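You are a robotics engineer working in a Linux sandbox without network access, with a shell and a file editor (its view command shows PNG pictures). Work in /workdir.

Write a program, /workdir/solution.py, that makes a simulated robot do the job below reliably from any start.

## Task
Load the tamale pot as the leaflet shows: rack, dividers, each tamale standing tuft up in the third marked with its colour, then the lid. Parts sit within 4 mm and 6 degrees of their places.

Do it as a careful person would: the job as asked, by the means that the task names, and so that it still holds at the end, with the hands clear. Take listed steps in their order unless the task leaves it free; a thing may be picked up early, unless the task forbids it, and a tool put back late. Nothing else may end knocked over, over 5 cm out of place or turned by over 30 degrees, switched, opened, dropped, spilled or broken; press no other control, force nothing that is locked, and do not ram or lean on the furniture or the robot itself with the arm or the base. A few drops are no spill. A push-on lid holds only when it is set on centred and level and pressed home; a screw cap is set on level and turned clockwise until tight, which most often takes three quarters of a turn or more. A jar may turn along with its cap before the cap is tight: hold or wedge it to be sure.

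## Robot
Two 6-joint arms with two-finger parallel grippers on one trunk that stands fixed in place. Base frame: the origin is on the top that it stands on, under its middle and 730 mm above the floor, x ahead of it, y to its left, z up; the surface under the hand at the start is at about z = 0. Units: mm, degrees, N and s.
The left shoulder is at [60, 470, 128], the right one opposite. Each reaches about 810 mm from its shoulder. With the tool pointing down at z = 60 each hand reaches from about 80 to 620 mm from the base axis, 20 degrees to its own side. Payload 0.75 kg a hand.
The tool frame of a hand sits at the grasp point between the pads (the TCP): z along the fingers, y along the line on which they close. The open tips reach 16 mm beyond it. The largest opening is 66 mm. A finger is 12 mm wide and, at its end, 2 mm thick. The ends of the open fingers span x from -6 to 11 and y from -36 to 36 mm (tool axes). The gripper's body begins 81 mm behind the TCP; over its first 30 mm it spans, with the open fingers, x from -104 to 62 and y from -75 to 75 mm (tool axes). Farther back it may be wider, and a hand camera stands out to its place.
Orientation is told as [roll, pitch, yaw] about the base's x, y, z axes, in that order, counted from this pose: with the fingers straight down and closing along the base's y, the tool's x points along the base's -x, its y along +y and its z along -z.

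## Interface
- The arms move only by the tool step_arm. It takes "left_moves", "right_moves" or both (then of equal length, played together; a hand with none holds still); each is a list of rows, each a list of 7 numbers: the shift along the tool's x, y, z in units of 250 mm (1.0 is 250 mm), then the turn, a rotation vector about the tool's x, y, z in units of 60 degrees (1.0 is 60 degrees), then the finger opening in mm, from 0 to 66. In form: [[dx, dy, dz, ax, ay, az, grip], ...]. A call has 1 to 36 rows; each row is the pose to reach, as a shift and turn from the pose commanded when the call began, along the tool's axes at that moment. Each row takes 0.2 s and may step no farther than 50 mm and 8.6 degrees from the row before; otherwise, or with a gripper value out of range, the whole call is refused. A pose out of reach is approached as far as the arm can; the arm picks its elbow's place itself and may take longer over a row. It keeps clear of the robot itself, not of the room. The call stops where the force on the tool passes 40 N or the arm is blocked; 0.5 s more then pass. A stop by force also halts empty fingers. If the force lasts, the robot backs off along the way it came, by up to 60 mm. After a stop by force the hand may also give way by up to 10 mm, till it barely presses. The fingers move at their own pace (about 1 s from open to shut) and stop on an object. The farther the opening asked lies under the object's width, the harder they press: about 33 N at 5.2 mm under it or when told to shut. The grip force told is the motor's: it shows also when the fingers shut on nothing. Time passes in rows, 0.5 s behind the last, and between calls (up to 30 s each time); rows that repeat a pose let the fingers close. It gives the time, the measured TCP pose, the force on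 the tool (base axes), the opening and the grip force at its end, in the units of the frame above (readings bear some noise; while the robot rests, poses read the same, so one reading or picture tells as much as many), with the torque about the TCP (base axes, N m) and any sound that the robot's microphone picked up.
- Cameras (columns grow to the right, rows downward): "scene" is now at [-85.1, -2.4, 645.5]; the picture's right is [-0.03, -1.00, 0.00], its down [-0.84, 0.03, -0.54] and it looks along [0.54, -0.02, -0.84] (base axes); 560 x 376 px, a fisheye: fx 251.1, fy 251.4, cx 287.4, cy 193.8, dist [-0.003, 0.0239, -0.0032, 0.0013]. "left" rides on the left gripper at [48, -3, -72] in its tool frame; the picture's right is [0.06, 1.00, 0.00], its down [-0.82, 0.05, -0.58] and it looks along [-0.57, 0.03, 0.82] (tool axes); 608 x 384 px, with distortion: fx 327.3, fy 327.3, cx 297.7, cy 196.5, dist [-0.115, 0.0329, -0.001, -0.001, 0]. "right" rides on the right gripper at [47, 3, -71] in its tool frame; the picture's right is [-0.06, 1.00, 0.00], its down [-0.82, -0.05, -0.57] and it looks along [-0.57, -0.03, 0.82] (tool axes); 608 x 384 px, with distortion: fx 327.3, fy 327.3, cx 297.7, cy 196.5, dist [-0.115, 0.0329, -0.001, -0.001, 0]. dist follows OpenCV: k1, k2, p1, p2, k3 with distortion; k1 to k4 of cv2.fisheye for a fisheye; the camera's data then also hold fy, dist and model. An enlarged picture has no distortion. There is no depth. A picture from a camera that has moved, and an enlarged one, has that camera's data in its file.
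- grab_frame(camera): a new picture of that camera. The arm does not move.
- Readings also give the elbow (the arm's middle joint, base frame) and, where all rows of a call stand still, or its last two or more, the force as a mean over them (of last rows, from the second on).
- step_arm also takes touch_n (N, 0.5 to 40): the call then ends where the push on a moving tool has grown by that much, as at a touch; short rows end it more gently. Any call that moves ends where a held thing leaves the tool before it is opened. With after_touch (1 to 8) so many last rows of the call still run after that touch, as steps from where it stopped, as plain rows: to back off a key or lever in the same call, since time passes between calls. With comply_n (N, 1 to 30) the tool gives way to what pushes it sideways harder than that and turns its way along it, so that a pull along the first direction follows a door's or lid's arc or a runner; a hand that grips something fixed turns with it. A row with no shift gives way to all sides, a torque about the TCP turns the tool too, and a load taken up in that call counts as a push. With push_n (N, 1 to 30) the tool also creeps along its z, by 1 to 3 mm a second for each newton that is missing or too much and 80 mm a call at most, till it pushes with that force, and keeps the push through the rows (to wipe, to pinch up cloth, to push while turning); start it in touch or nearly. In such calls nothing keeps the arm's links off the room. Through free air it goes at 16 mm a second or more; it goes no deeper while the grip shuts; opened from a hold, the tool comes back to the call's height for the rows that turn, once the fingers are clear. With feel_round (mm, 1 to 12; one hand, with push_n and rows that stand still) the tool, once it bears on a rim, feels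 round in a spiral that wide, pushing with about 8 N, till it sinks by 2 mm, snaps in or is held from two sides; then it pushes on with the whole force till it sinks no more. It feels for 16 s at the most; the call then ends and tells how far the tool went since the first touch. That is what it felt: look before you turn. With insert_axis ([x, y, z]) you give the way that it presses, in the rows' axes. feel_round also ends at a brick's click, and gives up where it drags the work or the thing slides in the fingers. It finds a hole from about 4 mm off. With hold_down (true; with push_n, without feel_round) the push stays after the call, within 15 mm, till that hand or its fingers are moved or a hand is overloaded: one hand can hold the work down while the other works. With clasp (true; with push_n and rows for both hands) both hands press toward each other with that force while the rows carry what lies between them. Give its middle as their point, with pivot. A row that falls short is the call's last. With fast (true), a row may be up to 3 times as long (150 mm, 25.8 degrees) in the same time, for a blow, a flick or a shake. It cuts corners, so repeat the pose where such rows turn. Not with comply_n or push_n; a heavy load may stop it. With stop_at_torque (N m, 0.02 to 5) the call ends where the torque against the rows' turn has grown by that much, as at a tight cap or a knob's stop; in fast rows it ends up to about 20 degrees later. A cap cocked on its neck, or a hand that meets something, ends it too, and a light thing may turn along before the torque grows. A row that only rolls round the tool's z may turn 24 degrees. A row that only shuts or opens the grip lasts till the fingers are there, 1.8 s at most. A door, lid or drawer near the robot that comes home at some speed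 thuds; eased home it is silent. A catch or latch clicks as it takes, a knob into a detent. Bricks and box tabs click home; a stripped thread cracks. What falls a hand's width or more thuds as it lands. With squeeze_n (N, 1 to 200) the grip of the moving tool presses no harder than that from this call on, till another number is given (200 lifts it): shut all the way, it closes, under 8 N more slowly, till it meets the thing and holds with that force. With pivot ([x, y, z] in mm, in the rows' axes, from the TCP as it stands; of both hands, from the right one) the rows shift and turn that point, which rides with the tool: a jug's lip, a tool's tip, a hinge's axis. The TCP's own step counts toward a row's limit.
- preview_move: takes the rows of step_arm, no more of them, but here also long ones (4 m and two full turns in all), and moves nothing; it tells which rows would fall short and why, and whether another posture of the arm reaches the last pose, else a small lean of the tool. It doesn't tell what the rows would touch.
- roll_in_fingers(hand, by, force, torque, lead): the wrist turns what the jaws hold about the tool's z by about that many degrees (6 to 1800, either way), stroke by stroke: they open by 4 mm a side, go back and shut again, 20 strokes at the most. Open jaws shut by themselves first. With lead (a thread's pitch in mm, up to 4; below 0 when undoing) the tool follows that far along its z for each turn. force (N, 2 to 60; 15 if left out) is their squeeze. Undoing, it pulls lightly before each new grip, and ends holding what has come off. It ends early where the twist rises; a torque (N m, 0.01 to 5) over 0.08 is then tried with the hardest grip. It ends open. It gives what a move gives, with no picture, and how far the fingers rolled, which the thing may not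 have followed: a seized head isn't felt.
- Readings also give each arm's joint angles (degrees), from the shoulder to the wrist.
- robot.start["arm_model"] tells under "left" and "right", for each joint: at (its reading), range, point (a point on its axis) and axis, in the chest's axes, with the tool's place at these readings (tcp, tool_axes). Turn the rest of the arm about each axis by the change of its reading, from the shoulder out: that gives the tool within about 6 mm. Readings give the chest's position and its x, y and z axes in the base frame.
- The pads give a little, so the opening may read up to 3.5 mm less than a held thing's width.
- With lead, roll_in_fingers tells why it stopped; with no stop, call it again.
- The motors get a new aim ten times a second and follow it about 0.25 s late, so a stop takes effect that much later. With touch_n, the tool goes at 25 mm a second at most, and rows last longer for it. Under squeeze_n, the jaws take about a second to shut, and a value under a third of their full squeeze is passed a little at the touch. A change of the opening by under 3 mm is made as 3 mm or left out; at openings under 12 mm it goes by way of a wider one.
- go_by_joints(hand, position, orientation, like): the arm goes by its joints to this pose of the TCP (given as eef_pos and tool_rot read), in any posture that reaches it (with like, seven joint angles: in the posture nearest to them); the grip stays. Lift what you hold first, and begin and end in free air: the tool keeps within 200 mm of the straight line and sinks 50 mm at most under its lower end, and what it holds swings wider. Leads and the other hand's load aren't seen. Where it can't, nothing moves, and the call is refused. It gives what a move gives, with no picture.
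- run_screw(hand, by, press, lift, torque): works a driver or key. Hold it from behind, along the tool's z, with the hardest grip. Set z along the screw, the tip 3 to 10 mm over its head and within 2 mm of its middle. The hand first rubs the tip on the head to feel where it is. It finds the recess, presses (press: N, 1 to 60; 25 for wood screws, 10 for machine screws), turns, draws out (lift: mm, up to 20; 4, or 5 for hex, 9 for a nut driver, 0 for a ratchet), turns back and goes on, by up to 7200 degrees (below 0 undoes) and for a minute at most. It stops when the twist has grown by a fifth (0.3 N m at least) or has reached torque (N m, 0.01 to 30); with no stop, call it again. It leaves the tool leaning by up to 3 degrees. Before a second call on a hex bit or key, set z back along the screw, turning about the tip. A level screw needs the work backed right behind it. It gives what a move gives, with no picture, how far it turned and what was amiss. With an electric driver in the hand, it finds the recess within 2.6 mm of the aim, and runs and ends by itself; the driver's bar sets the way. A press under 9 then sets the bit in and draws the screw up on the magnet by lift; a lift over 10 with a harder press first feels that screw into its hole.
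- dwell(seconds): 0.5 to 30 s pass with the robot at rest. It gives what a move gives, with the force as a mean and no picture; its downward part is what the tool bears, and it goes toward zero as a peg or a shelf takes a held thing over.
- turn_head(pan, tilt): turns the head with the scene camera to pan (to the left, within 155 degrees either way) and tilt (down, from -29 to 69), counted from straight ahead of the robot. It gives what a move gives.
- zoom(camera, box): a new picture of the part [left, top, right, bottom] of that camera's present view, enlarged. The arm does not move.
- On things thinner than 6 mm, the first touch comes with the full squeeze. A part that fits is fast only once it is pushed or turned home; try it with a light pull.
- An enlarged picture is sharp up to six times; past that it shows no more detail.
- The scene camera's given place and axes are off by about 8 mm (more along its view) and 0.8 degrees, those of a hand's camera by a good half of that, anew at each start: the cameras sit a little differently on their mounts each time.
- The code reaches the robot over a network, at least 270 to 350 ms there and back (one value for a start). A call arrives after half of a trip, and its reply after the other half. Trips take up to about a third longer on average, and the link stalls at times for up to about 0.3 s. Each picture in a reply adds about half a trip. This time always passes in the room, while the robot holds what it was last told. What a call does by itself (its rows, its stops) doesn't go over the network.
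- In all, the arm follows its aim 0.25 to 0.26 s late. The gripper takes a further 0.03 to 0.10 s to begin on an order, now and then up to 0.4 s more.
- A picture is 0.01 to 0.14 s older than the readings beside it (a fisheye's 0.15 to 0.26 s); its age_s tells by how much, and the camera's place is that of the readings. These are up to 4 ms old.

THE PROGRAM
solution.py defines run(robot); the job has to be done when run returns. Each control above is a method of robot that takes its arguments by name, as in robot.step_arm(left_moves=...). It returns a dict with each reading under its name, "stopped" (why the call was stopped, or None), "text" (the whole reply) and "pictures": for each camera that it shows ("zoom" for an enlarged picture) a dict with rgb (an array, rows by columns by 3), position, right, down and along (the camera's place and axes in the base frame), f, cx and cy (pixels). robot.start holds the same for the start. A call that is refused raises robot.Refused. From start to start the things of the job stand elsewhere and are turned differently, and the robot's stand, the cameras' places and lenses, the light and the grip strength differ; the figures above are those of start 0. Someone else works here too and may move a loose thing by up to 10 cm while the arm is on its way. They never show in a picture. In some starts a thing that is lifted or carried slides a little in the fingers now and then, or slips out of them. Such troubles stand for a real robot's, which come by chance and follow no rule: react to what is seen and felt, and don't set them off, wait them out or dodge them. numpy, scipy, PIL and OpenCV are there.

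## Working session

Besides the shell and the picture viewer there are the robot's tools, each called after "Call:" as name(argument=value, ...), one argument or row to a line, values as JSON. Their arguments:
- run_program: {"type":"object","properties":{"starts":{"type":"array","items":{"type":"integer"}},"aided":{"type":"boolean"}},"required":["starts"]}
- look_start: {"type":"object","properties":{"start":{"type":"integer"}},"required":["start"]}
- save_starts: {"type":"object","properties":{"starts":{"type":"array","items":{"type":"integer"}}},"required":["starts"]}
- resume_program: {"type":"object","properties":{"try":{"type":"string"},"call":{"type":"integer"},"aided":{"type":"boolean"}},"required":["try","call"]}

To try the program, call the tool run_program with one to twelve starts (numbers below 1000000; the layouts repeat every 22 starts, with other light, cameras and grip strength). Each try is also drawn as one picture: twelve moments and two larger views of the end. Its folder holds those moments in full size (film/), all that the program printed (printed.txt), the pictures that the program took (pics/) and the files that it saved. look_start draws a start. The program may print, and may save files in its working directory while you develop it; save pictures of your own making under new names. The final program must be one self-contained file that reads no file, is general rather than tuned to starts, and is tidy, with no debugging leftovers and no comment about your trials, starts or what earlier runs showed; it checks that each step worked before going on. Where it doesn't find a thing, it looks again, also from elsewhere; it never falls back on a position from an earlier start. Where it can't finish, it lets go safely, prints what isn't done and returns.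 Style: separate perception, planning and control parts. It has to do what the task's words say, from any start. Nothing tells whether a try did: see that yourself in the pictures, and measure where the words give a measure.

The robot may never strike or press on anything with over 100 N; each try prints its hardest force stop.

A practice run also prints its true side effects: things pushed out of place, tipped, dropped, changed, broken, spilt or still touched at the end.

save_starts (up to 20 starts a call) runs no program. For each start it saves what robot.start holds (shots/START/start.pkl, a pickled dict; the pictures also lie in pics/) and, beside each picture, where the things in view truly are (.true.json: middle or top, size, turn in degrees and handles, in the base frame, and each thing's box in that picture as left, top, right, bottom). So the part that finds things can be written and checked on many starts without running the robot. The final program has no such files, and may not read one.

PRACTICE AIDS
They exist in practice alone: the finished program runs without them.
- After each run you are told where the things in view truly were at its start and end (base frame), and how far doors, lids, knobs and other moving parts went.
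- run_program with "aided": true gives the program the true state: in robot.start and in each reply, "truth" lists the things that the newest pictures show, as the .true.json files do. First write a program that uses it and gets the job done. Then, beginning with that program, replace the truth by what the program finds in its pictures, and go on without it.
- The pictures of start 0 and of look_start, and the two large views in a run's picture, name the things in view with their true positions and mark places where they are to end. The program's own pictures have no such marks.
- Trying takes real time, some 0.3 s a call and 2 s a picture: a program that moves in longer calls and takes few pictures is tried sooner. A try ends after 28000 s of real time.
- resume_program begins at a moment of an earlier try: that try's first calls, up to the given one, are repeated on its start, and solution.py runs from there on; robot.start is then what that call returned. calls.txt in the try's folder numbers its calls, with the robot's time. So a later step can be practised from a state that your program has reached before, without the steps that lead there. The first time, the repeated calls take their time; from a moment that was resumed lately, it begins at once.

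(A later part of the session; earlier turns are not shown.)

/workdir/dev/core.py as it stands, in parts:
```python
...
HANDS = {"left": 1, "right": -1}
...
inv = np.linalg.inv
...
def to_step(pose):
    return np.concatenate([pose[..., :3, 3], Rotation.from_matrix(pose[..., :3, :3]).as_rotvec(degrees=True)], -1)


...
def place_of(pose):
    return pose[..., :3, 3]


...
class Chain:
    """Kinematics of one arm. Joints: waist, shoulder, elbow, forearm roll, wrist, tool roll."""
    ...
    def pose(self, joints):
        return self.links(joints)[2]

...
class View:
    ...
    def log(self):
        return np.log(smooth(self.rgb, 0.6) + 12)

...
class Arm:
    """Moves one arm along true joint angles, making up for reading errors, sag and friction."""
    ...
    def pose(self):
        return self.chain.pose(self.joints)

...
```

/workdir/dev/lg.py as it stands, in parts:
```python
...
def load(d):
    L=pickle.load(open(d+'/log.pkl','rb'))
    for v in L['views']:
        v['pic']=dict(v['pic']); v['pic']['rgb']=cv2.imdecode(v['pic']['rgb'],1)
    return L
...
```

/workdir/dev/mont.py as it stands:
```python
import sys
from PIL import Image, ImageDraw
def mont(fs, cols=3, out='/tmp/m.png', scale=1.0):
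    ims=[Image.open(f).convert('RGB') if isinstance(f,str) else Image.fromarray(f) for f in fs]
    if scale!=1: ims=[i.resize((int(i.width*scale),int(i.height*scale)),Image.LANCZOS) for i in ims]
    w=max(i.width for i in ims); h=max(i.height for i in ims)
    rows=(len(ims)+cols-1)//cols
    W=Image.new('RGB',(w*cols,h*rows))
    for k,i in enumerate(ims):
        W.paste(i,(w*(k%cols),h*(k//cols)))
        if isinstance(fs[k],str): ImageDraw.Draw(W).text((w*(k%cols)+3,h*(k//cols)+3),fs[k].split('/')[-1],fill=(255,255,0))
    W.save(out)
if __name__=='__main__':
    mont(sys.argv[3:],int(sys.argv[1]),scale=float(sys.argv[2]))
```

```bash
cd /workdir/dev; export OMP_NUM_THREADS=1; cat > t35.py <<'E'
from lg import *
R=pickle.load(open('/tmp/rows.pkl','rb'))
L=pickle.load(open('/workdir/runs/015_start2/log.pkl','rb')); s=L['start']; del L
ch={h:Chain(s['arm_model'][h],np.array(s['chest position'])) for h in HANDS}
for run in (2,):
  for r in R:
    if r['run']==run and r['hand']=='right' and r['n']<330:
        c=ch[r['hand']]; lev=np.array([1,r['e'],r['t']]); w=np.where(np.abs(r['dlast'])>0.06,np.sign(r['dlast']),np.sign(r['dq']))
        true=r['q']+lev@Arm.SAG+w*(lev@Arm.FRICTION)
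        E=c.pose(true)@inv(c.pose(r['aim'])); 
        print(r['n'],np.round(place_of(c.pose(r['q']))),'dq',np.round(true-r['aim'],1),'E',np.round(place_of(c.pose(true)-c.pose(r['aim'])),1),np.round(to_step(E)[3:],1),'moved %.0f'%np.abs(r['dq']).max())
E
python3 t35.py
```

```text
25 [297. -70. 280.] dq [ 0.  -0.2  0.3  0.3 -0.2 -0.2] E [-1.3  0.1 -0.2] [0.1 0.1 0.3] moved 80
27 [330. -45. 244.] dq [-0.1  0.1 -0.1 -0.1  0.1  0. ] E [ 0.6 -0.6 -0.1] [-0.1 -0.  -0.1] moved 66
29 [317. -27. 245.] dq [-0.1  0.1  0.  -0.2  0.1 -0.1] E [ 1.  -0.8 -1.2] [-0.3 -0.  -0. ] moved 133
31 [ 309. -126.  247.] dq [ 0.1  0.2 -0.3 -0.4  0.1  0.4] E [ 0.6  0.5 -0.1] [-0.3 -0.1 -0.1] moved 92
33 [244. -80. 257.] dq [-0.2  0.   0.1  0.6 -0.3 -0.5] E [-0.4  0.4 -1.6] [-0.   0.4  0.3] moved 53
35 [318. -38. 219.] dq [ 0.1 -0.   0.3 -0.2 -0.1  0.1] E [-0.2 -0.5 -1.4] [-0.2 -0.1 -0. ] moved 27
37 [325. -91. 268.] dq [ 0.   0.   0.1 -0.   0.  -0. ] E [-0.3 -0.  -0.5] [-0.1  0.   0.1] moved 105
39 [288. -55. 275.] dq [-0.1  0.1  0.   0.   0.  -0.2] E [ 1.  -0.2 -1.4] [-0.2  0.1  0. ] moved 208
41 [ 294. -564.  339.] dq [-0.1 -0.2  0.2  0.3 -0.2  0. ] E [-0.3  0.7  0. ] [ 0.2 -0.3  0. ] moved 102
85 [ 413. -300.  158.] dq [-0.   0.2 -0.2  0.2  0.1  0.1] E [ 0.4  0.3 -0.9] [ 0.1  0.2 -0.2] moved 62
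88 [ 439. -300.  126.] dq [ 0.1  0.1 -0.1 -0.1  0.   0.3] E [-0.1  0.9 -0.1] [ 0.1 -0.  -0.1] moved 8
90 [ 456. -300.  104.] dq [ 0.1 -0.1  0.2 -0.5 -0.2  0.7] E [-0.2  0.7  0.1] [ 0.3 -0.2 -0. ] moved 5
92 [ 457. -303.  139.] dq [-0.2 -0.   0.1  0.  -0.  -0.1] E [ 0.2 -1.5 -0.6] [-0.   0.1 -0.1] moved 10
93 [ 457. -303.  169.] dq [ 0.2  0.  -0.1  0.4 -0.  -0.4] E [-1.   2.  -0.5] [0.1 0.2 0.4] moved 7
94 [362.  49. 280.] dq [ 0.1  0.3 -0.3 -0.2  0.4  0.4] E [-0.4  0.6 -2.4] [-0.3  0.2 -0.3] moved 64
95 [362.  49. 251.] dq [-0.   0.3 -0.1  0.2 -0.  -0.3] E [-0.   1.1 -2. ] [-0.1  0.1  0.2] moved 8
98 [386.   4. 263.] dq [ 0.1  0.6 -0.8  0.3  0.4 -0.1] E [-0.7  1.7 -2. ] [-0.   0.4 -0. ] moved 63
99 [384.   2. 259.] dq [-0.   0.1  0.1  0.2  0.  -0.1] E [-0.3  0.5 -2.4] [-0.2  0.3  0.1] moved 3
101 [384.   4. 240.] dq [ 0.2  0.6 -1.   0.5  0.6 -0.3] E [-2.3  2.6 -1.8] [-0.1  0.5  0.1] moved 5
103 [387.   5. 226.] dq [ 0.   0.5 -0.7  0.4  0.4 -0.2] E [-0.7  1.5 -1.8] [-0.   0.5 -0.1] moved 3
105 [387.   4. 210.] dq [-0.2  0.2  0.   0.2 -0.1  0.1] E [ 1.  -0.2 -2.2] [ 0.1  0.3 -0.2] moved 4
110 [341.   6. 191.] dq [ 0.2  0.  -0.   0.3 -0.2 -0.1] E [-2.4  2.  -1. ] [0.1 0.3 0.4] moved 5
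112 [ 414. -229.  161.] dq [-0.  -1.1 -0.1  0.  -0.2  0.1] E [0.2 0.3 8.6] [ 1.1 -0.8  0. ] moved 48
115 [ 439. -230.  128.] dq [ 0.2  0.1 -0.1 -0.1  0.3  0.3] E [-0.5  0.6  0. ] [-0.1 -0.  -0.2] moved 6
117 [ 456. -230.  106.] dq [ 0.1  0.  -0.1  0.3  0.2 -0.1] E [-0.6  0.7  0.1] [ 0.   0.1 -0.1] moved 4
119 [ 457. -231.  141.] dq [-0.2  0.1  0.   0.1 -0.2  0. ] E [ 0.5 -0.4 -1.1] [ 0.1  0.1 -0.1] moved 7
120 [309.  46. 244.] dq [ 0.   0.1 -0.3 -0.5  0.1  0.1] E [ 1.  -0.2 -0.2] [-0.2 -0.4 -0.1] moved 131
123 [308.  46. 242.] dq [ 0.  -0.8  0.3  0.  -0.2  0. ] E [-1.4 -1.3  6.4] [ 0.6 -0.3 -0.1] moved 1
124 [310.  43. 238.] dq [ 0.1  0.4 -0.7 -0.2  0.4  0.3] E [ 0.2  0.6 -1.1] [-0.3  0.  -0.1] moved 1
126 [310.  42. 217.] dq [-0.2  0.5 -0.7 -0.4  0.4  0.5] E [ 3.4 -0.8 -1.7] [-0.5  0.  -0.5] moved 6
127 [309.  42. 218.] dq [ 0.1  0.2 -0.2 -0.4  0.1  0.2] E [ 0.8  0.3 -1.5] [-0.3 -0.2 -0.2] moved 1
128 [308.  43. 218.] dq [ 0.3  1.2 -0.7 -0.1  0.2 -0.3] E [-0.5  3.4 -7.5] [-0.5  0.2  0.6] moved 1
130 [307.  44. 205.] dq [-0.1  0.3 -0.6 -0.1  0.5  0.2] E [ 0.9 -0.6  0. ] [-0.3  0.1 -0. ] moved 3
131 [307.  44. 202.] dq [ 0.  -0.9  0.6 -0.4 -0.6 -0.1] E [ 0.2 -1.3  4.8] [ 0.4 -0.8 -0.2] moved 1
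133 [306.  44. 187.] dq [-0.2 -0.8  0.2 -0.2 -0.2  0.1] E [ 1.6 -2.   6.3] [ 0.4 -0.6 -0.4] moved 3
138 [331.  -1. 168.] dq [-0.4 -0.1  0.2 -0.3  0.2 -0.1] E [ 3.2 -3.5 -0.4] [-0.3 -0.2 -0.2] moved 5
140 [ 444. -166.  173.] dq [ 0.1 -0.  -0.1 -0.1  0.1  0.1] E [-0.   0.4  1. ] [-0.  -0.2 -0. ] moved 120
143 [ 447. -169.  130.] dq [ 0.   0.1 -0.  -0.2  0.1 -0. ] E [ 0.2 -0.6 -0.4] [-0.2  0.   0. ] moved 7
145 [ 450. -169.  102.] dq [ 0.  -0.   0.1 -0.  -0.1  0.1] E [-0.   0.1 -0.3] [ 0.  -0.1 -0.1] moved 4
147 [ 450. -169.  135.] dq [-0.1  0.   0.3  0.2 -0.1  0. ] E [-0.3 -1.  -2.1] [-0.   0.3 -0.1] moved 6
148 [ 451. -168.  192.] dq [ 0.2  0.2  0.4  0.2 -0.5 -0.1] E [-0.8  2.3 -4.2] [0.  0.2 0.4] moved 11
149 [314. -41. 256.] dq [ 0.1 -0.3  0.7 -0.1 -0.5  0.1] E [-0.7  0.5 -1.2] [ 0.1 -0.1  0.1] moved 40
152 [315. -41. 257.] dq [-0.   0.3 -0.4  0.   0.2 -0. ] E [ 0.3  0.8 -0.9] [-0.1  0.1  0. ] moved 2
153 [316. -39. 252.] dq [ 0.2  0.1  0.2 -0.  -0.2 -0. ] E [-1.2  1.3 -1.4] [-0.   0.   0.2] moved 1
155 [317. -40. 233.] dq [-0.2 -0.1  0.4  0.2 -0.5  0.3] E [ 1.1 -0.  -1. ] [ 0.3  0.1 -0.4] moved 8
157 [315. -43. 218.] dq [-0.4  0.3 -0.2  0.   0.2 -0.2] E [ 3.3 -1.5 -1.3] [-0.2  0.1 -0.2] moved 5
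159 [315. -42. 202.] dq [-0.   0.4 -0.5 -0.3  0.4  0.3] E [ 1.2  0.1 -0.8] [-0.3 -0.1 -0.4] moved 4
164 [312. -47. 199.] dq [ 0.3  0.1 -0.1  0.3 -0.  -0.3] E [-2.6  2.1  0. ] [0.1 0.2 0.6] moved 8
166 [ 315. -265.  167.] dq [ 0.2  0.3 -0.5 -0.1  0.4 -0.1] E [0.5 1.6 1.1] [-0.3  0.1  0.3] moved 68
169 [ 331. -251.  129.] dq [ 0.3  0.1 -0.2 -0.3  0.1  0.6] E [0.1 1.3 0.7] [ 0.  -0.  -0.2] moved 9
171 [ 341. -242.  104.] dq [-0.2  0.1 -0.1  0.4 -0.  -0.4] E [0.6 0.1 0.2] [ 0.2  0.1 -0.1] moved 5
173 [ 342. -243.  137.] dq [ 0.3  0.2 -0.1 -0.1  0.2  0.3] E [-1.   1.5 -1. ] [-0.2  0.2  0.1] moved 7
174 [286.  34. 251.] dq [-0.  -0.2  0.6 -0.4  0.1 -0. ] E [ 0.4 -2.  -2.3] [-0.6 -0.1 -0.1] moved 80
177 [285.  36. 241.] dq [-0.1  0.   0.5 -0.2 -0.4 -0.2] E [ 1.3 -0.2 -2.8] [-0.2 -0.2 -0. ] moved 2
178 [284.  36. 242.] dq [-0.   0.9  0.4 -0.6 -0.2 -0.1] E [  2.9   0.8 -12. ] [-1.3  0.  -0.1] moved 0
180 [283.  36. 193.] dq [-0.2  0.5 -0.5 -0.3  0.4  0. ] E [ 2.7 -0.2 -2.3] [-0.4 -0.1 -0.1] moved 12
182 [282.  34. 158.] dq [-0.2  0.1 -0.1 -0.3  0.1  0. ] E [ 3.  -1.3 -1. ] [-0.3 -0.2 -0.2] moved 7
183 [281.  34. 154.] dq [-0.1  1.   0.5 -0.1 -0.5 -0.2] E [  1.3  -0.2 -12.4] [-1.   0.3 -0. ] moved 1
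188 [293.   2. 186.] dq [-0.1 -0.1  0.  -0.3  0.2 -0.2] E [ 1.3 -1.7  0.3] [-0.3 -0.3  0.1] moved 6
190 [ 294. -565.  339.] dq [-0.  -0.2  0.1 -0.1 -0.1  0.1] E [-0.5 -0.1  0.4] [-0.1 -0.2 -0.2] moved 75
214 [  71. -123.  165.] dq [ 0.   0.1 -0.1  0.2 -0.2 -0.2] E [-0.7  1.  -0.1] [0.1 0.1 0.2] moved 108
217 [  72. -115.  123.] dq [-0.  -0.1  0.1 -0.1 -0.1 -0.2] E [ 0.5 -0.3 -0.1] [ 0.  -0.2  0.2] moved 8
219 [  71. -107.   94.] dq [-0.1 -0.1  0.   0.2 -0.1  0. ] E [-0.1  0.2  0.1] [ 0.1  0.2 -0.2] moved 5
221 [  71. -107.  126.] dq [ 0.2  0.2  0.1  0.5 -0.1 -0.6] E [-2.5 -0.1 -2. ] [-0.3  0.3  0.6] moved 7
222 [298.  -4. 261.] dq [-0.2  0.   0.2  0.   0.4 -0.2] E [ 0.8 -2.2 -1.6] [-0.6  0.3 -0. ] moved 71
225 [296.  -1. 252.] dq [ 0.   0.2 -0.1  0.1  0.2  0.3] E [-0.5  0.1 -1.3] [-0.2  0.3 -0.2] moved 3
226 [298.  -1. 252.] dq [-0.   0.3 -0.3 -0.1  0.3  0. ] E [ 0.8 -0.  -1.3] [-0.3  0.  -0.1] moved 0
228 [298.  -1. 202.] dq [-0.3  0.1  0.3  0.  -0.4  0.1] E [ 2.5 -0.5 -2. ] [ 0.   0.  -0.4] moved 16
230 [297.  -2. 165.] dq [ 0.1  0.2 -0.  -0.   0.1  0.4] E [-1.   0.6 -1.8] [-0.2  0.1 -0.2] moved 7
235 [287. -13. 198.] dq [ 0.  -0.   0.1  0.2 -0.  -0.2] E [-0.9  0.2 -0.3] [0.  0.1 0.2] moved 7
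237 [ 239. -305.  161.] dq [-0.2 -0.1 -0.1  0.5  0.  -0.7] E [0.1 0.5 1.1] [ 0.2 -0.1  0.3] moved 79
240 [ 256. -285.  124.] dq [-0.   0.2 -0.1 -0.1 -0.3  0.4] E [1.2 0.5 0.3] [ 0.2 -0.1 -0.3] moved 12
242 [ 264. -272.  102.] dq [ 0.2 -0.   0.1 -0.4 -0.4  0.5] E [ 0.3  0.5 -0. ] [ 0.1 -0.3 -0.1] moved 7
244 [ 264. -273.  134.] dq [-0.2  0.2  0.1 -0.  -0.1 -0.3] E [ 0.5 -0.9 -1.5] [-0.2  0.   0. ] moved 9
245 [392. -26. 264.] dq [-0.  -0.   0.4  0.1 -0.1 -0.2] E [-0.5 -0.3 -2.6] [-0.3  0.2  0.2] moved 83
248 [397. -27. 255.] dq [-0.2  0.1  0.2  0.1 -0.1 -0.1] E [ 1.1 -0.8 -2.4] [-0.2  0.2 -0.1] moved 4
250 [395. -24. 207.] dq [ 0.   0.3 -0.5  0.3  0.5 -0.2] E [-0.5  0.8 -0.3] [-0.1  0.3 -0.1] moved 10
252 [395. -24. 169.] dq [-0.2  0.1  0.   0.1  0.  -0.1] E [ 1.7 -1.4 -1.5] [-0.2  0.1 -0.1] moved 7
256 [396. -25. 265.] dq [ 0.4  1.9 -0.7 -0.1  0.6 -0. ] E [ -0.6   5.7 -14.2] [-1.6  0.8  0.1] moved 1
259 [394. -26. 254.] dq [ 0.1  0.2  0.3 -0.  -0.1  0.3] E [-0.4  0.7 -3. ] [-0.1  0.2 -0.1] moved 3
263 [394. -25. 262.] dq [ 0.2  0.2 -0.9  0.1  0.1 -0.1] E [-0.8  2.8  3.6] [ 0.5 -0.2  0.3] moved 0
266 [396. -25. 254.] dq [-0.   0.3 -0.   0.1 -0.   0.2] E [ 0.5  0.9 -3.3] [-0.1  0.2 -0.1] moved 2
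270 [395. -24. 262.] dq [ 0.2  0.5 -0.5  0.3  0.3  0.2] E [-1.6  2.8 -2.3] [ 0.1  0.4 -0.1] moved 0
273 [389. -24. 259.] dq [ 0.1  0.4 -0.4  0.4  0.2  0.1] E [-1.1  2.3 -2.5] [ 0.1  0.5 -0. ] moved 7
274 [390. -25. 260.] dq [ 0.   0.4 -0.3  0.2  0.  -0.2] E [ 0.   2.1 -2.2] [-0.1  0.2  0.2] moved 0
276 [390. -25. 208.] dq [-0.3 -1.1 -0.   0.2 -0.  -0. ] E [ 0.8 -2.8 10.8] [ 1.1 -0.4 -0.3] moved 10
278 [389. -24. 173.] dq [-0.4  0.3 -0.1  0.5 -0.1 -0.3] E [ 2.4 -1.1 -2.6] [-0.   0.4 -0.2] moved 6
283 [352. -37. 196.] dq [ 0.1  0.2 -0.2  0.3 -0.1 -0.1] E [-0.9  1.8 -1. ] [0.1 0.2 0.2] moved 5
285 [  16. -227.  170.] dq [-0.2 -0.1 -0.1 -0.2  0.1 -0. ] E [1.4 0.6 1.2] [ 0.2 -0.1 -0.2] moved 52
288 [  14. -225.  126.] dq [-0.1  0.1 -0.   0.  -0.2 -0.3] E [ 0.2  0.9 -0.3] [0.1 0.1 0.1] moved 9
290 [  13. -224.   98.] dq [-0.3  0.  -0.   0.2 -0.1 -0.5] E [ 0.6  0.4 -0.1] [-0.   0.1  0.1] moved 6
292 [  16. -225.  131.] dq [-0.5  0.   0.1 -0.1  0.1 -0.6] E [ 2.5 -0.3 -0.6] [-0.2 -0.2  0.1] moved 8
293 [332. -70. 260.] dq [-0.1  0.3 -0.3 -0.2  0.3 -0.2] E [ 0.9 -0.5 -1.2] [-0.4  0.1  0.1] moved 84
296 [330. -68. 253.] dq [-0.   0.4 -0.3  0.1 -0.1 -0.1] E [ 1.1  1.7 -1.8] [0.  0.  0.1] moved 2
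297 [330. -68. 253.] dq [-0.3  0.2  0.1  0.3 -0.3 -0. ] E [ 1.7  0.4 -1.8] [ 0.2  0.2 -0.1] moved 0
299 [330. -69. 203.] dq [-0.3  0.3  0.1  0.4 -0.2 -0. ] E [ 1.4  0.4 -2.5] [ 0.1  0.3 -0.2] moved 14
301 [330. -70. 171.] dq [-0.3  0.1 -0.7  0.1  0.5 -0.2] E [ 2.  -0.6  2.8] [ 0.1  0.  -0.2] moved 7
302 [330. -71. 166.] dq [-0.3 -1.6  0.3 -0.2 -0.3 -0.4] E [ 2.  -2.9 11.8] [ 1.2 -1.   0.1] moved 1
307 [328. -73. 201.] dq [-0.   0.1  0.  -0.2 -0.2 -0.3] E [ 0.9  0.2 -0.7] [-0.1 -0.2  0.3] moved 8
309 [ 295. -406.  166.] dq [ 0.   0.3 -0.3  0.2 -0.1  0.2] E [1.8 1.3 0.8] [ 0.3 -0.1 -0.2] moved 67
312 [ 301. -395.  130.] dq [ 0.   0.2  0.   0.  -0.4  0.1] E [ 1.1  0.7 -0.8] [ 0.1 -0.1 -0.1] moved 8
314 [ 306. -393.  108.] dq [-0.2  0.2 -0.2  0.3  0.  -0.4] E [0.9 0.1 0.3] [0.2 0.1 0. ] moved 5
316 [ 305. -395.  139.] dq [ 0.2  0.2  0.2 -0.1 -0.3 -0.1] E [-0.4  0.6 -2.1] [-0.1  0.1  0.3] moved 7
317 [356. -39. 258.] dq [ 0.   0.3 -0.   0.   0.1 -0. ] E [-0.1  0.2 -2.5] [-0.3  0.2  0.1] moved 89
320 [358. -38. 253.] dq [-0.1  0.3 -0.2 -0.1  0.2 -0.6] E [ 1.1 -0.3 -1.9] [-0.4  0.   0.5] moved 1
321 [358. -37. 251.] dq [ 0.1  2.   0.   0.  -0.1  0.1] E [  1.5   4.9 -18.4] [-1.6  1.1  0.1] moved 0
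323 [358. -37. 202.] dq [-0.3  0.6 -0.4  0.3  0.2 -0. ] E [ 2.1  0.4 -2.9] [-0.1  0.4 -0.2] moved 14
325 [358. -37. 166.] dq [-0.3  0.3 -0.2 -0.  -0.   0.2] E [ 2.8 -0.6 -1.9] [-0.1  0.1 -0.5] moved 8
```

```bash
cd /workdir/dev; export OMP_NUM_THREADS=1; python3 - <<'E'
from lg import *
R=pickle.load(open('/tmp/rows.pkl','rb'))
for r in R:
    if r['run']==1 and r['hand']=='right' and 935<r['n']<1052: print(r['n'],np.round(r['q'],1),'goal-read',np.round(r['goal']-r['q'],1),'aim-read',np.round(r['aim']-r['q'],1)[1],'bias',r['bias'][1].round(2),r['load'])
E
sed -n '/^#990/,/^#1049/p' ../runs/015_start1/debug.txt | grep -v examine | cut -c1-170 | head -70
```

```text
937 [ 20.3  14.4 114.6 -43.6  68.5 125.5] goal-read [ 0.1  0.4  0.   0.1 -0.9 -0.6] aim-read 0.3 bias 0.15 tamale
938 [ 20.4  14.9 114.6 -43.6  68.6 125.5] goal-read [-0.1 -0.   0.   0.1 -0.9 -0.7] aim-read -0.1 bias 0.14 tamale
939 [ 20.5  15.  114.6 -43.5  68.5 125.4] goal-read [-0.1 -0.1  0.1  0.1 -0.8 -0.5] aim-read -0.9 bias 0.14 tamale
940 [ 20.4  14.7 114.6 -43.6  68.1 125.3] goal-read [-0.   0.1  0.   0.1 -0.4 -0.4] aim-read -1.4 bias 0.17 tamale
945 [ 28.   13.5 109.2 -39.5  77.8 125.8] goal-read [-0.2 -0.5  0.5  0.1 -0.5 -0.5] aim-read -2.0 bias 0.07 None
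947 [ -2.7  -1.9 103.3   4.4  71.5  -3.6] goal-read [-0.6  0.8 -0.3  0.3  0.7 -0.3] aim-read -0.4 bias 0.17 None
950 [ -2.3   1.4 107.7   4.2  64.5  -2.8] goal-read [-0.5  0.6 -0.1  0.4  0.4 -0.5] aim-read 0.7 bias 0.27 None
952 [ -2.7   3.6 110.5   4.3  59.3  -3.4] goal-read [-0.2  0.6 -0.2  0.5  0.6 -0.2] aim-read 0.7 bias 0.37 None
953 [ -2.8   3.9 110.3   4.8  59.6  -3.7] goal-read [-0.1  0.4 -0.1  0.1  0.3  0.2] aim-read 0.6 bias 0.44 None
955 [ -2.7   1.4 105.9   4.8  66.7  -3.1] goal-read [-0.1  0.3 -0.1  0.  -0.1 -0.2] aim-read -0.7 bias 0.5 tamale
956 [ 55.1  24.4  49.3   6.5 101.6 -25.5] goal-read [-0.5 -1.8  1.1  0.3 -0.6  0.3] aim-read -1.6 bias 0.4 tamale
959 [ 54.7  23.8  51.8   6.7  99.8 -25.5] goal-read [-0.3 -1.5  0.4  0.3 -0.2  0.1] aim-read -2.9 bias 0.3 tamale
960 [ 54.7  23.5  52.7   6.7  99.5 -25.7] goal-read [-0.3 -1.2 -0.4  0.3  0.1  0.2] aim-read -2.7 bias 0.2 tamale
961 [ 54.6  23.   52.3   6.7  99.4 -25.5] goal-read [-0.2 -0.7 -0.   0.2  0.1  0.1] aim-read -2.4 bias 0.1 tamale
962 [ 54.4  22.8  52.3   6.9  99.5 -25.6] goal-read [-0.  -0.5 -0.1  0.   0.1  0.2] aim-read -2.2 bias -0.0 tamale
963 [ 54.4  22.8  52.1   7.   99.8 -25.6] goal-read [ 0.  -0.5  0.1 -0.1 -0.2  0.2] aim-read -2.3 bias -0.1 tamale
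965 [ 54.5  21.2  64.7   6.7  89.  -26.2] goal-read [-0.  -1.   0.5  0.2 -0.3  0.3] aim-read -2.9 bias -0.2 tamale
966 [ 54.5  21.   65.1   6.7  88.9 -25.7] goal-read [-0.1 -0.8  0.1  0.2 -0.2 -0.2] aim-read -2.8 bias -0.3 tamale
967 [ 54.4  20.5  65.7   6.9  88.3 -25.8] goal-read [-0.  -0.3 -0.5  0.   0.5 -0.1] aim-read -2.4 bias -0.36 tamale
968 [ 54.5  20.5  65.3   6.8  88.8 -26.1] goal-read [-0.1 -0.3 -0.1  0.1 -0.1  0.2] aim-read -2.4 bias -0.42 tamale
969 [ 54.5  20.5  65.    7.1  88.5 -25.8] goal-read [-0.1 -0.3  0.2 -0.2  0.3 -0.1] aim-read -2.5 bias -0.48 tamale
971 [ 54.3  20.5  72.4   6.7  81.6 -26.4] goal-read [ 0.1 -0.3 -0.   0.2  0.   0.2] aim-read -2.6 bias -0.54 tamale
972 [ 54.6  20.3  72.6   6.9  81.5 -25.9] goal-read [-0.2 -0.2 -0.2  0.   0.2 -0.2] aim-read -2.5 bias -0.59 tamale
973 [ 54.6  20.3  72.5   6.8  81.4 -26. ] goal-read [-0.2 -0.1 -0.1  0.2  0.2 -0.1] aim-read -2.5 bias -0.62 tamale
978 [ 53.8  19.1  67.8   6.9  87.3 -25.8] goal-read [-0.2  0.1  0.   0.1  0.1 -0.5] aim-read -2.3 bias -0.61 None
980 [108.   -0.6 120.7 -15.6  66.3 -69. ] goal-read [ 0.4 -1.   0.2 -1.1 -0.4  0.3] aim-read -1.7 bias -0.71 None
983 [104.9   3.4 124.6 -18.3  57.9 -67.6] goal-read [ 0.8 -0.9  0.2 -0.5 -0.1  0.2] aim-read -1.8 bias -0.81 None
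985 [103.1   7.  126.6 -20.6  52.1 -66. ] goal-read [ 1.1 -1.   0.4 -0.7  0.   0.4] aim-read -2.0 bias -0.91 None
986 [103.7   6.7 126.9 -20.9  51.9 -65.6] goal-read [ 0.6 -0.7  0.1 -0.4  0.3  0. ] aim-read -3.1 bias -1.01 None
987 [103.7   6.3 127.1 -21.   52.1 -65.7] goal-read [ 0.6 -0.3 -0.1 -0.3  0.1  0.2] aim-read -2.8 bias -1.07 None
988 [104.2   6.3 126.9 -21.2  52.4 -65.1] goal-read [ 0.1 -0.3  0.1 -0.1 -0.2 -0.5] aim-read -2.9 bias -1.14 None
995 [124.7  -9.2 131.8 -11.8  69.1 -53.5] goal-read [ 0.4 -0.2 -0.2 -0.9  0.4  0.5] aim-read -2.5 bias -1.18 None
997 [134.9   3.4 132.1 -28.4  78.5 -36.7] goal-read [ 0.5 -0.5 -0.1 -0.9  0.3  0.6] aim-read -1.8 bias -1.28 None
1000 [129.8   5.6 137.3 -32.8  70.3 -34.7] goal-read [ 0.5 -0.5  0.2 -0.7  0.   0.4] aim-read -2.0 bias -1.38 None
1002 [126.8   8.9 139.8 -37.1  65.8 -31.8] goal-read [ 0.4 -0.4  0.2 -0.4  0.   0.5] aim-read -2.0 bias -1.47 None
1004 [126.2   2.  138.6 -34.6  71.9 -37.3] goal-read [ 0.3  0.1  0.  -0.5 -0.   0.1] aim-read -2.7 bias -1.44 tamale
1005 [ 19.7  11.5 113.3 -43.8  70.7 123.2] goal-read [-0.3  1.4  0.   0.5 -0.7 -0.9] aim-read -0.3 bias -1.34 tamale
1008 [126.6   2.5 138.7 -34.4  71.8 -37.2] goal-read [-0.  -0.3 -0.1 -0.8  0.1 -0.1] aim-read -1.8 bias -1.41 tamale
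1017 [134.4   4.  132.4 -28.8  76.5 -36.9] goal-read [ 0.1 -0.3 -0.1 -0.3  0.6  0.3] aim-read -3.2 bias -1.48 None
1018 [-20.8 -24.8  91.2   4.2 100.2  -2.1] goal-read [-1.6  2.8 -0.5  0.7  0.1 -0.7] aim-read 0.5 bias -1.38 None
1021 [ 58.3  25.6  53.5   4.1  89.1 -78. ] goal-read [-0.7  0.   1.1  0.7 -0.4  0.1] aim-read -1.6 bias -1.37 None
1023 [59.3  4.9 88.2  3.6 57.6 -1.5] goal-read [-0.8  0.5 -0.1  1.2 -0.2 -0.6] aim-read -2.3 bias -1.28 None
1025 [60.  25.2 54.7  3.9 88.6 73.8] goal-read [-0.6  0.8 -0.5  0.6  0.2  0. ] aim-read -0.8 bias -1.18 None
1027 [-20.4 -24.3  91.    4.5 100.   -1.2] goal-read [-2.   2.3 -0.3  0.3  0.3 -1.7] aim-read 0.3 bias -1.08 None
1041 [135.3   2.8 133.1 -29.1  78.  -36.2] goal-read [ 1.1 -0.7 -0.1 -0.7  0.6  0.9] aim-read -1.9 bias -1.18 None
1044 [129.8   5.3 137.7 -33.3  70.1 -34.1] goal-read [ 0.7 -0.5  0.2 -0.6 -0.2  0.6] aim-read -1.8 bias -1.28 None
1046 [126.6   8.4 140.4 -37.6  65.  -31. ] goal-read [ 0.6 -0.4  0.1 -0.4  0.2  0.4] aim-read -1.8 bias -1.35 None
1047 [126.7   8.3 140.4 -37.8  65.2 -30.6] goal-read [ 0.5 -0.2  0.1 -0.2  0.   0. ] aim-read -3.1 bias -1.4 None
1049 [126.6   1.6 138.7 -35.6  71.4 -36.1] goal-read [ 0.3 -0.3  0.3 -0.2  0.1  0. ] aim-read -3.1 bias -1.47 tamale
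1050 [ 19.9  11.3 112.9 -43.   71.8 123.3] goal-read [-0.2  1.7 -0.1  0.4 -0.9 -0.7] aim-read -0.0 bias -1.37 tamale
#990 1600s     straight z 33 miss [-0.6 -0.6 -2.1] [-0.2  0.  -0.2] w 19.0 F [-0.4  0.4 -4.2]
#991 1603s     straight z 33 miss [ 1.6 -1.8 -3.5] [-0.6  0.2 -0.5] w 19.0 F [-1.5  4.8 -3.4]
#992 1604s     straight z 27 miss [ 0.  -2.2 -2.8] [-0.7  0.2 -0.5] w 18.7 F [-1.3 -0.6  2.8]
#993 1605s   grip 28 {} width 27.8 force 0.0
#994 1607s     straight z 49 miss [-0.7 -1.1 -3.1] [-0.6  0.4 -0.2] w 27.8 F [ 0.6  1.1 -4.8]
#995 1608s     straight z 85 miss [-0.6 -1.7 -2.7] [-0.7  0.6 -0.3] w 44.9 F [-0.9  1.2 -4. ]
#996 1608s   fit286 check green tamale 34 0.97 x1 d [-3.3  0.1 -1.  -1.9 -0.1  0. ] true [  45. -245.   19.] err [-0.5  1.4 -1.1] tilt 90.3/90
#996 1608s TAKE green tamale right  cost 4.6 lean 45 [  92. -240.   18.] -> [ 430. -480.    0.]
#997 1612s     travel right [  -7. -253.   71.] miss [ 1.1 -2.5 -3.7] w 62.9
#998 1612s   pot v436 152 0.95 [-0.2 -0.1  0.1]
#999 1612s   fit287 take green tamale 90 0.98 x1 d [ 0.9  0.2 -0.1 -0.1 -0.3 -0. ] true [  45. -245.   19.] err [-0.4  1.1 -2. ] tilt 89.9/90
#1000 1615s     straight z 41 miss [ 0.9 -1.2 -2.4] [-0.8  0.1 -0.8] w 62.9 F [-1.4  0.2  2.5]
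#1001 1615s   fit288 take green tamale 87 0.95 x1 d [-0.1  0.1  0.   0.4  1.2  0. ] true [  45. -245.   19.] err [-0.4  1.  -1.9] tilt 91.2/90
#1002 1617s     straight z 21 miss [ 0.9 -0.6 -1.5] [-0.7  0.  -0.4] w 62.9 F [-1.   0.4  2.7]
#1003 1620s   grip 0 {'squeeze_n': 6} width 36.0 force 6.7
#1004 1622s     straight z 54 miss [ 0.5 -1.1 -0.2] [-0.1  0.3 -0.7] w 36.0 F [ 0.8  0.3 -5. ]
#1005 1630s     travel right [ 430. -478.   88.] miss [ 0.3  0.6 10.1] w 36.0
#1007 1630s   fit289 measure_load2 green tamale NONE 63 0.36 x10 d [-0.   0.7 -1.7  0.9 -0.2 -0. ] true [ 436. -473.  102.] err [-2.7 -2.3 -3.5] tilt 2.7/3
#1007 1630s !! Setback: the green tamale does not sit in the fingers as it should
#1008 1641s     travel right [  45. -248.   54.] miss [-0.6 -2.8 -2.3] w 36.0
#1010 1641s   fit290 measure_load2 green tamale 87 0.56 x1 d [ 0.3  2.1 -0.   1.2  0.8  0. ] true [  44. -250.   51.] err [ 0.3  1.1 -1.5] tilt 91.7/90
#1010 1641s   fit291 measure_load1 green tamale 52 0.81 x1 d [ 0.7 -0.3  0.2 -0.3 -1.4  0. ] true [  44. -250.   51.] err [ 0.1  1.4 -2.3] tilt 90.4/90
#1011 1643s     straight z 44 miss [ 0.3 -4.4 -2.6] [-0.5  0.3 -0.4] w 36.0 F [-0.2  0.6  1. ]
#1012 1644s     straight z 34 miss [-0.1 -2.2 -2.5] [-0.3  0.1 -0.4] w 36.0 F [ 0.9 -2.8  0.6]
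#1013 1646s     straight z 24 miss [ 1.  -3.  -1.7] [-0.6  0.3 -0.2] w 36.0 F [-0.6  0.   1.9]
#1014 1647s     straight z 17 miss [ 1.  -1.2 -0.2] [-0.3 -0.3 -0.5] w 36.5 F [ 2.2 -3.6  5.9]
#1015 1648s   grip 46 {} width 45.1 force 0.0
#1016 1650s     straight z 35 miss [-0.1 -1.  -0.5] [-0.   0.5 -0.4] w 45.1 F [ 1.1  0.5 -5.1]
#1017 1651s     straight z 65 miss [-0.7 -0.4 -3. ] [-0.5  0.3  0.2] w 63.1 F [ 0.5  0.1 -3.7]
#1018 1658s     travel right [ 300. -560.  340.] miss [-8.6  8.1  9.3] w 63.1
#1020 1658s   pot v444 153 0.96 [-0.2 -0.   0.1]
#1021 1665s     travel right [327. -27. 225.] miss [-2.4  2.9  6.4] w 63.1
#1023 1669s     travel right [303. -52. 225.] miss [-3.5  0.2  3.4] w 63.1
#1025 1672s     travel right [315. -18. 225.] miss [-3.8 -0.1  4. ] w 63.1
#1026 1672s INSPECTED xxxxxxxxxxxx.. []
#1027 1681s     travel right [ 300. -560.  340.] miss [-4.7 10.   8.5] w 63.1
#1040 1681s   fit303 confirm lid 84 0.92 x1 d [ 8.4  2.9  1.2  0.2 -0.4 -0. ] true [420. 290.  31.] err [-2.6 -1.2  0.7] tilt 0.4/0
#1040 1681s SURVEY lid [417 289  32]; green tamale [  44 -245   19] lies MISSING -
#1040 1681s TAKE green tamale right  cost 4.3 lean 45 [  92. -241.   19.] -> [ 430. -480.    0.]
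#1041 1698s     travel right [  -7. -256.   72.] miss [ 3.2 -0.8 -4.9] w 63.1
#1042 1698s   pot v461 153 0.96 [-0.2 -0.1  0.1]
#1043 1698s   fit304 take green tamale 91 0.99 x1 d [ 1.8 -1.7 -0.6  0.5 -0.5 -0. ] true [  45. -245.   19.] err [-0.2  1.7 -2. ] tilt 89.9/90
#1044 1701s     straight z 41 miss [ 2.1 -1.1 -1.6] [-0.9 -0.1 -0.9] w 63.1 F [-2.2  0.7  2.2]
#1045 1701s   fit305 take green tamale 86 0.93 x1 d [ 0.  -0.  -0.   0.2  1.   0. ] true [  45. -245.   19.] err [-0.2  1.7 -2. ] tilt 90.9/90
#1046 1703s     straight z 21 miss [ 1.9 -1.  -2. ] [-0.6  0.1 -0.6] w 63.1 F [-1.1  0.5  2.8]
#1047 1704s     straight z 21 miss [ 1.8 -0.2 -0.9] [-0.2 -0.  -0.7] w 63.1 F [ 0.9  0.1 -5.5]
#1048 1707s   grip 0 {'squeeze_n': 6} width 36.2 force 6.7
#1049 1709s     straight z 56 miss [-0.   0.8 -0.8] [-0.1  0.2 -0.5] w 36.2 F [-0.3  0.3 -5.2]
```

```bash
cd /workdir/dev; export OMP_NUM_THREADS=1; cat > t35.py <<'E'
from lg import *
R=pickle.load(open('/tmp/rows.pkl','rb'))
L=pickle.load(open('/workdir/runs/015_start2/log.pkl','rb')); s=L['start']; del L
ch={h:Chain(s['arm_model'][h],np.array(s['chest position'])) for h in HANDS}
for run in range(6):
  rows=[]
  for r in R:
    if r['run']==run and r['hand']=='right' and np.abs(r['dq'][[1,2,4]]).min()>1.5 and (np.sign(r['dq'])==np.sign(r['dlast']))[[1,2,4]].all():
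        c=ch[r['hand']]; lev=np.array([1,r['e'],r['t']]); w=np.where(np.abs(r['dlast'])>0.06,np.sign(r['dlast']),np.sign(r['dq']))
        true=r['q']+lev@Arm.SAG+w*(lev@Arm.FRICTION)
        E=c.pose(true)@inv(c.pose(r['aim'])); rows.append([r['n'],*place_of(c.pose(true)-c.pose(r['aim'])),*to_step(E)[3:]])
  rows=np.array(rows); print('run',run)
  for lo in range(0,1200,100):
      k=(rows[:,0]>=lo)&(rows[:,0]<lo+100)
      if k.sum()>2: print('  ',lo,k.sum(),np.median(rows[k,1:],0),rows[k,1:].std(0))
E
python3 t35.py
```

```text
run 0
   0 11 [-0.73 -0.05 -1.41 -0.08  0.12  0.01] [0.94 1.13 1.34 0.15 0.2  0.21]
   100 13 [ 0.35 -0.11 -1.68 -0.19  0.01 -0.04] [1.86 1.54 1.44 0.21 0.18 0.23]
   200 19 [-0.03  0.57 -0.91  0.03  0.14 -0.01] [0.88 1.04 1.42 0.29 0.26 0.14]
   300 20 [-0.37  0.36  0.19 -0.01  0.05  0.1 ] [1.18 0.91 1.48 0.24 0.21 0.18]
   400 22 [ 0.65  0.58 -0.74 -0.16  0.11  0.07] [1.39 1.05 1.43 0.2  0.16 0.19]
run 1
   0 10 [-0.48  0.09  0.02 -0.13  0.01 -0.09] [1.52 1.01 1.32 0.14 0.17 0.15]
   100 15 [-0.33  0.56 -1.07 -0.17 -0.04  0.  ] [1.97 0.87 1.18 0.21 0.2  0.29]
   200 11 [-0.54  0.1  -0.33 -0.06  0.02  0.01] [2.05 1.31 1.36 0.11 0.12 0.16]
   300 18 [ 0.05 -0.29 -0.83 -0.23 -0.07  0.04] [2.03 1.65 3.1  0.4  0.39 0.34]
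   400 19 [ 1.08  0.58  2.55 -1.21 -0.89 -0.13] [2.02 3.13 5.69 0.17 0.19 0.17]
   500 14 [ 1.12  0.95  0.63 -1.13 -0.93 -0.23] [2.13 2.87 5.33 0.15 0.16 0.15]
   600 14 [ 0.96  0.7   1.81 -1.21 -0.99 -0.35] [1.98 2.99 5.65 0.19 0.17 0.14]
   700 12 [ 1.72  1.32 -6.76 -1.22 -0.97 -0.13] [2.38 2.66 5.08 0.15 0.14 0.12]
   800 16 [ 0.45  0.73  2.38 -1.08 -0.98 -0.29] [2.06 3.15 5.02 0.2  0.22 0.15]
   900 15 [ 0.85 -0.07  1.83 -1.06 -0.9  -0.33] [1.57 2.11 5.29 0.28 0.23 0.2 ]
   1000 19 [ 1.3   0.18 -5.56 -1.04 -0.75 -0.27] [1.77 2.06 4.78 0.27 0.17 0.19]
   1100 6 [ 0.56  2.16 -7.02 -1.18 -0.83 -0.25] [3.15 1.32 5.01 0.17 0.17 0.24]
run 2
   0 13 [-0.16  0.08 -0.63 -0.09  0.05 -0.02] [0.71 0.94 0.74 0.16 0.17 0.18]
   100 11 [ 0.47 -0.12 -0.32 -0.16 -0.05 -0.07] [0.95 1.1  1.09 0.24 0.18 0.16]
   200 18 [ 0.38  0.12 -0.91  0.03  0.13  0.11] [1.19 0.89 1.08 0.22 0.18 0.24]
   300 23 [ 1.06  0.23 -2.06 -0.15  0.12 -0.08] [1.09 0.97 1.58 0.2  0.19 0.23]
   400 11 [ 0.81  0.89 -1.04 -0.15  0.03 -0.01] [1.18 0.78 1.11 0.16 0.17 0.25]
run 3
   0 12 [ 0.58 -0.02 -0.44 -0.05  0.11  0.03] [1.47 0.77 1.21 0.26 0.23 0.2 ]
   100 15 [-0.02  0.31 -1.36 -0.05  0.13 -0.  ] [1.29 0.85 1.57 0.16 0.15 0.19]
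   200 16 [-0.01 -0.05 -0.67 -0.05  0.05  0.06] [0.96 0.84 1.3  0.18 0.18 0.17]
   300 22 [-1.12  0.55 -1.57 -0.05  0.16  0.05] [1.52 0.99 1.41 0.16 0.17 0.24]
   400 18 [-0.05  0.38 -0.55 -0.07  0.02  0.13] [1.88 1.05 4.84 0.57 0.23 0.13]
   500 22 [-0.38  0.68 -0.81  0.   -0.04  0.1 ] [1.56 1.55 2.32 0.27 0.17 0.22]
   600 23 [ 0.03  0.42 -0.75 -0.02 -0.13  0.05] [1.11 1.45 2.28 0.25 0.22 0.17]
   700 23 [-0.12  0.46 -0.69 -0.05 -0.1   0.07] [1.28 1.31 2.31 0.31 0.15 0.25]
run 4
   0 11 [ 0.25 -0.05 -0.26  0.01  0.03 -0.17] [1.   0.96 0.81 0.17 0.17 0.18]
   100 13 [ 0.05  0.56 -1.85 -0.11 -0.05  0.04] [1.36 1.26 1.09 0.22 0.19 0.23]
   200 22 [-0.4   0.21 -0.88  0.05  0.05  0.09] [0.96 0.8  1.09 0.17 0.17 0.22]
   300 21 [-0.46  0.39 -0.82 -0.06  0.1  -0.03] [1.19 0.87 1.49 0.16 0.18 0.18]
   400 6 [-0.38  0.11 -0.52  0.08  0.07  0.01] [0.65 0.68 1.01 0.17 0.17 0.17]
run 5
   0 12 [ 0.23 -0.41 -1.04 -0.11  0.07 -0.02] [1.36 0.99 1.46 0.18 0.26 0.16]
   100 12 [ 0.28 -0.62 -0.37 -0.18 -0.07  0.04] [1.62 1.14 1.68 0.23 0.2  0.24]
   200 18 [ 0.1  -0.35 -0.72 -0.12 -0.01 -0.05] [1.16 0.93 0.97 0.22 0.18 0.2 ]
   300 22 [ 0.26  0.3  -2.01 -0.28  0.03  0.05] [1.29 0.98 1.57 0.14 0.24 0.21]
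   400 6 [-0.15  0.18 -1.46 -0.13  0.06 -0.04] [0.72 0.77 1.4  0.13 0.16 0.13]
```

```bash
cd /workdir && ls && ls dev src runs | head -150 && wc -l src/*.py && cat dev/build.sh
```

```text
dev
pics
runs
shots
solution.py
src
start0
dev:
base.py
build.sh
cals.pkl
core.py
e1.py
e2.py
e3.py
e4.py
e5.py
e6.py
e7.py
e8.py
e9.py
harness.py
l2.py
lg.py
mkcal.py
mont.py
none.py
p1.py
sf.py
st.py
t1.py
t10.py
t11.py
t12.py
t13.py
t14.py
t15.py
t16.py
t17.py
t18.py
t19.py
t2.py
t20.py
t21.py
t22.py
t23.py
t24.py
t25.py
t26.py
t27.py
t28.py
t29.py
t3.py
t30.py
t31.py
t32.py
t33.py
t34.py
t35.py
t4.py
t5.py
t6.py
t7.py
t8.py
t9.py

runs:
002_start1
004_start0
005_start0
006_start1
006_start2
007_start3
008_start1
009_start1
010_start1
011_start0
011_start11
011_start13
011_start15
011_start16
011_start19
011_start21
011_start4
011_start7
011_start9
012_start0
012_start1
012_start2
012_start4
012_start5
012_start7
013_start0
013_start1
013_start2
013_start4
013_start5
014_start0
015_start0
015_start1
015_start2
015_start3
015_start4
015_start5
016_start0
017_start2

src:
00_head.py
10_geom.py
20_view.py
22_pot.py
24_tamale.py
26_parts.py
40_shapes.py
45_plan.py
60_ctrl.py
70_rig.py
80_scout.py
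90_job.py
   46 src/00_head.py
  198 src/10_geom.py
  239 src/20_view.py
  114 src/22_pot.py
  153 src/24_tamale.py
  155 src/26_parts.py
  213 src/40_shapes.py
  236 src/45_plan.py
  162 src/60_ctrl.py
   48 src/70_rig.py
  170 src/80_scout.py
  237 src/90_job.py
 1971 total
#!/bin/bash
cd /workdir
cat src/*.py > dev/core.py
if [ -n "$1" ]; then cat dev/core.py dev/harness.py dev/$1.py > solution.py; else cp dev/core.py solution.py; fi
python3 -c "import solution"
```

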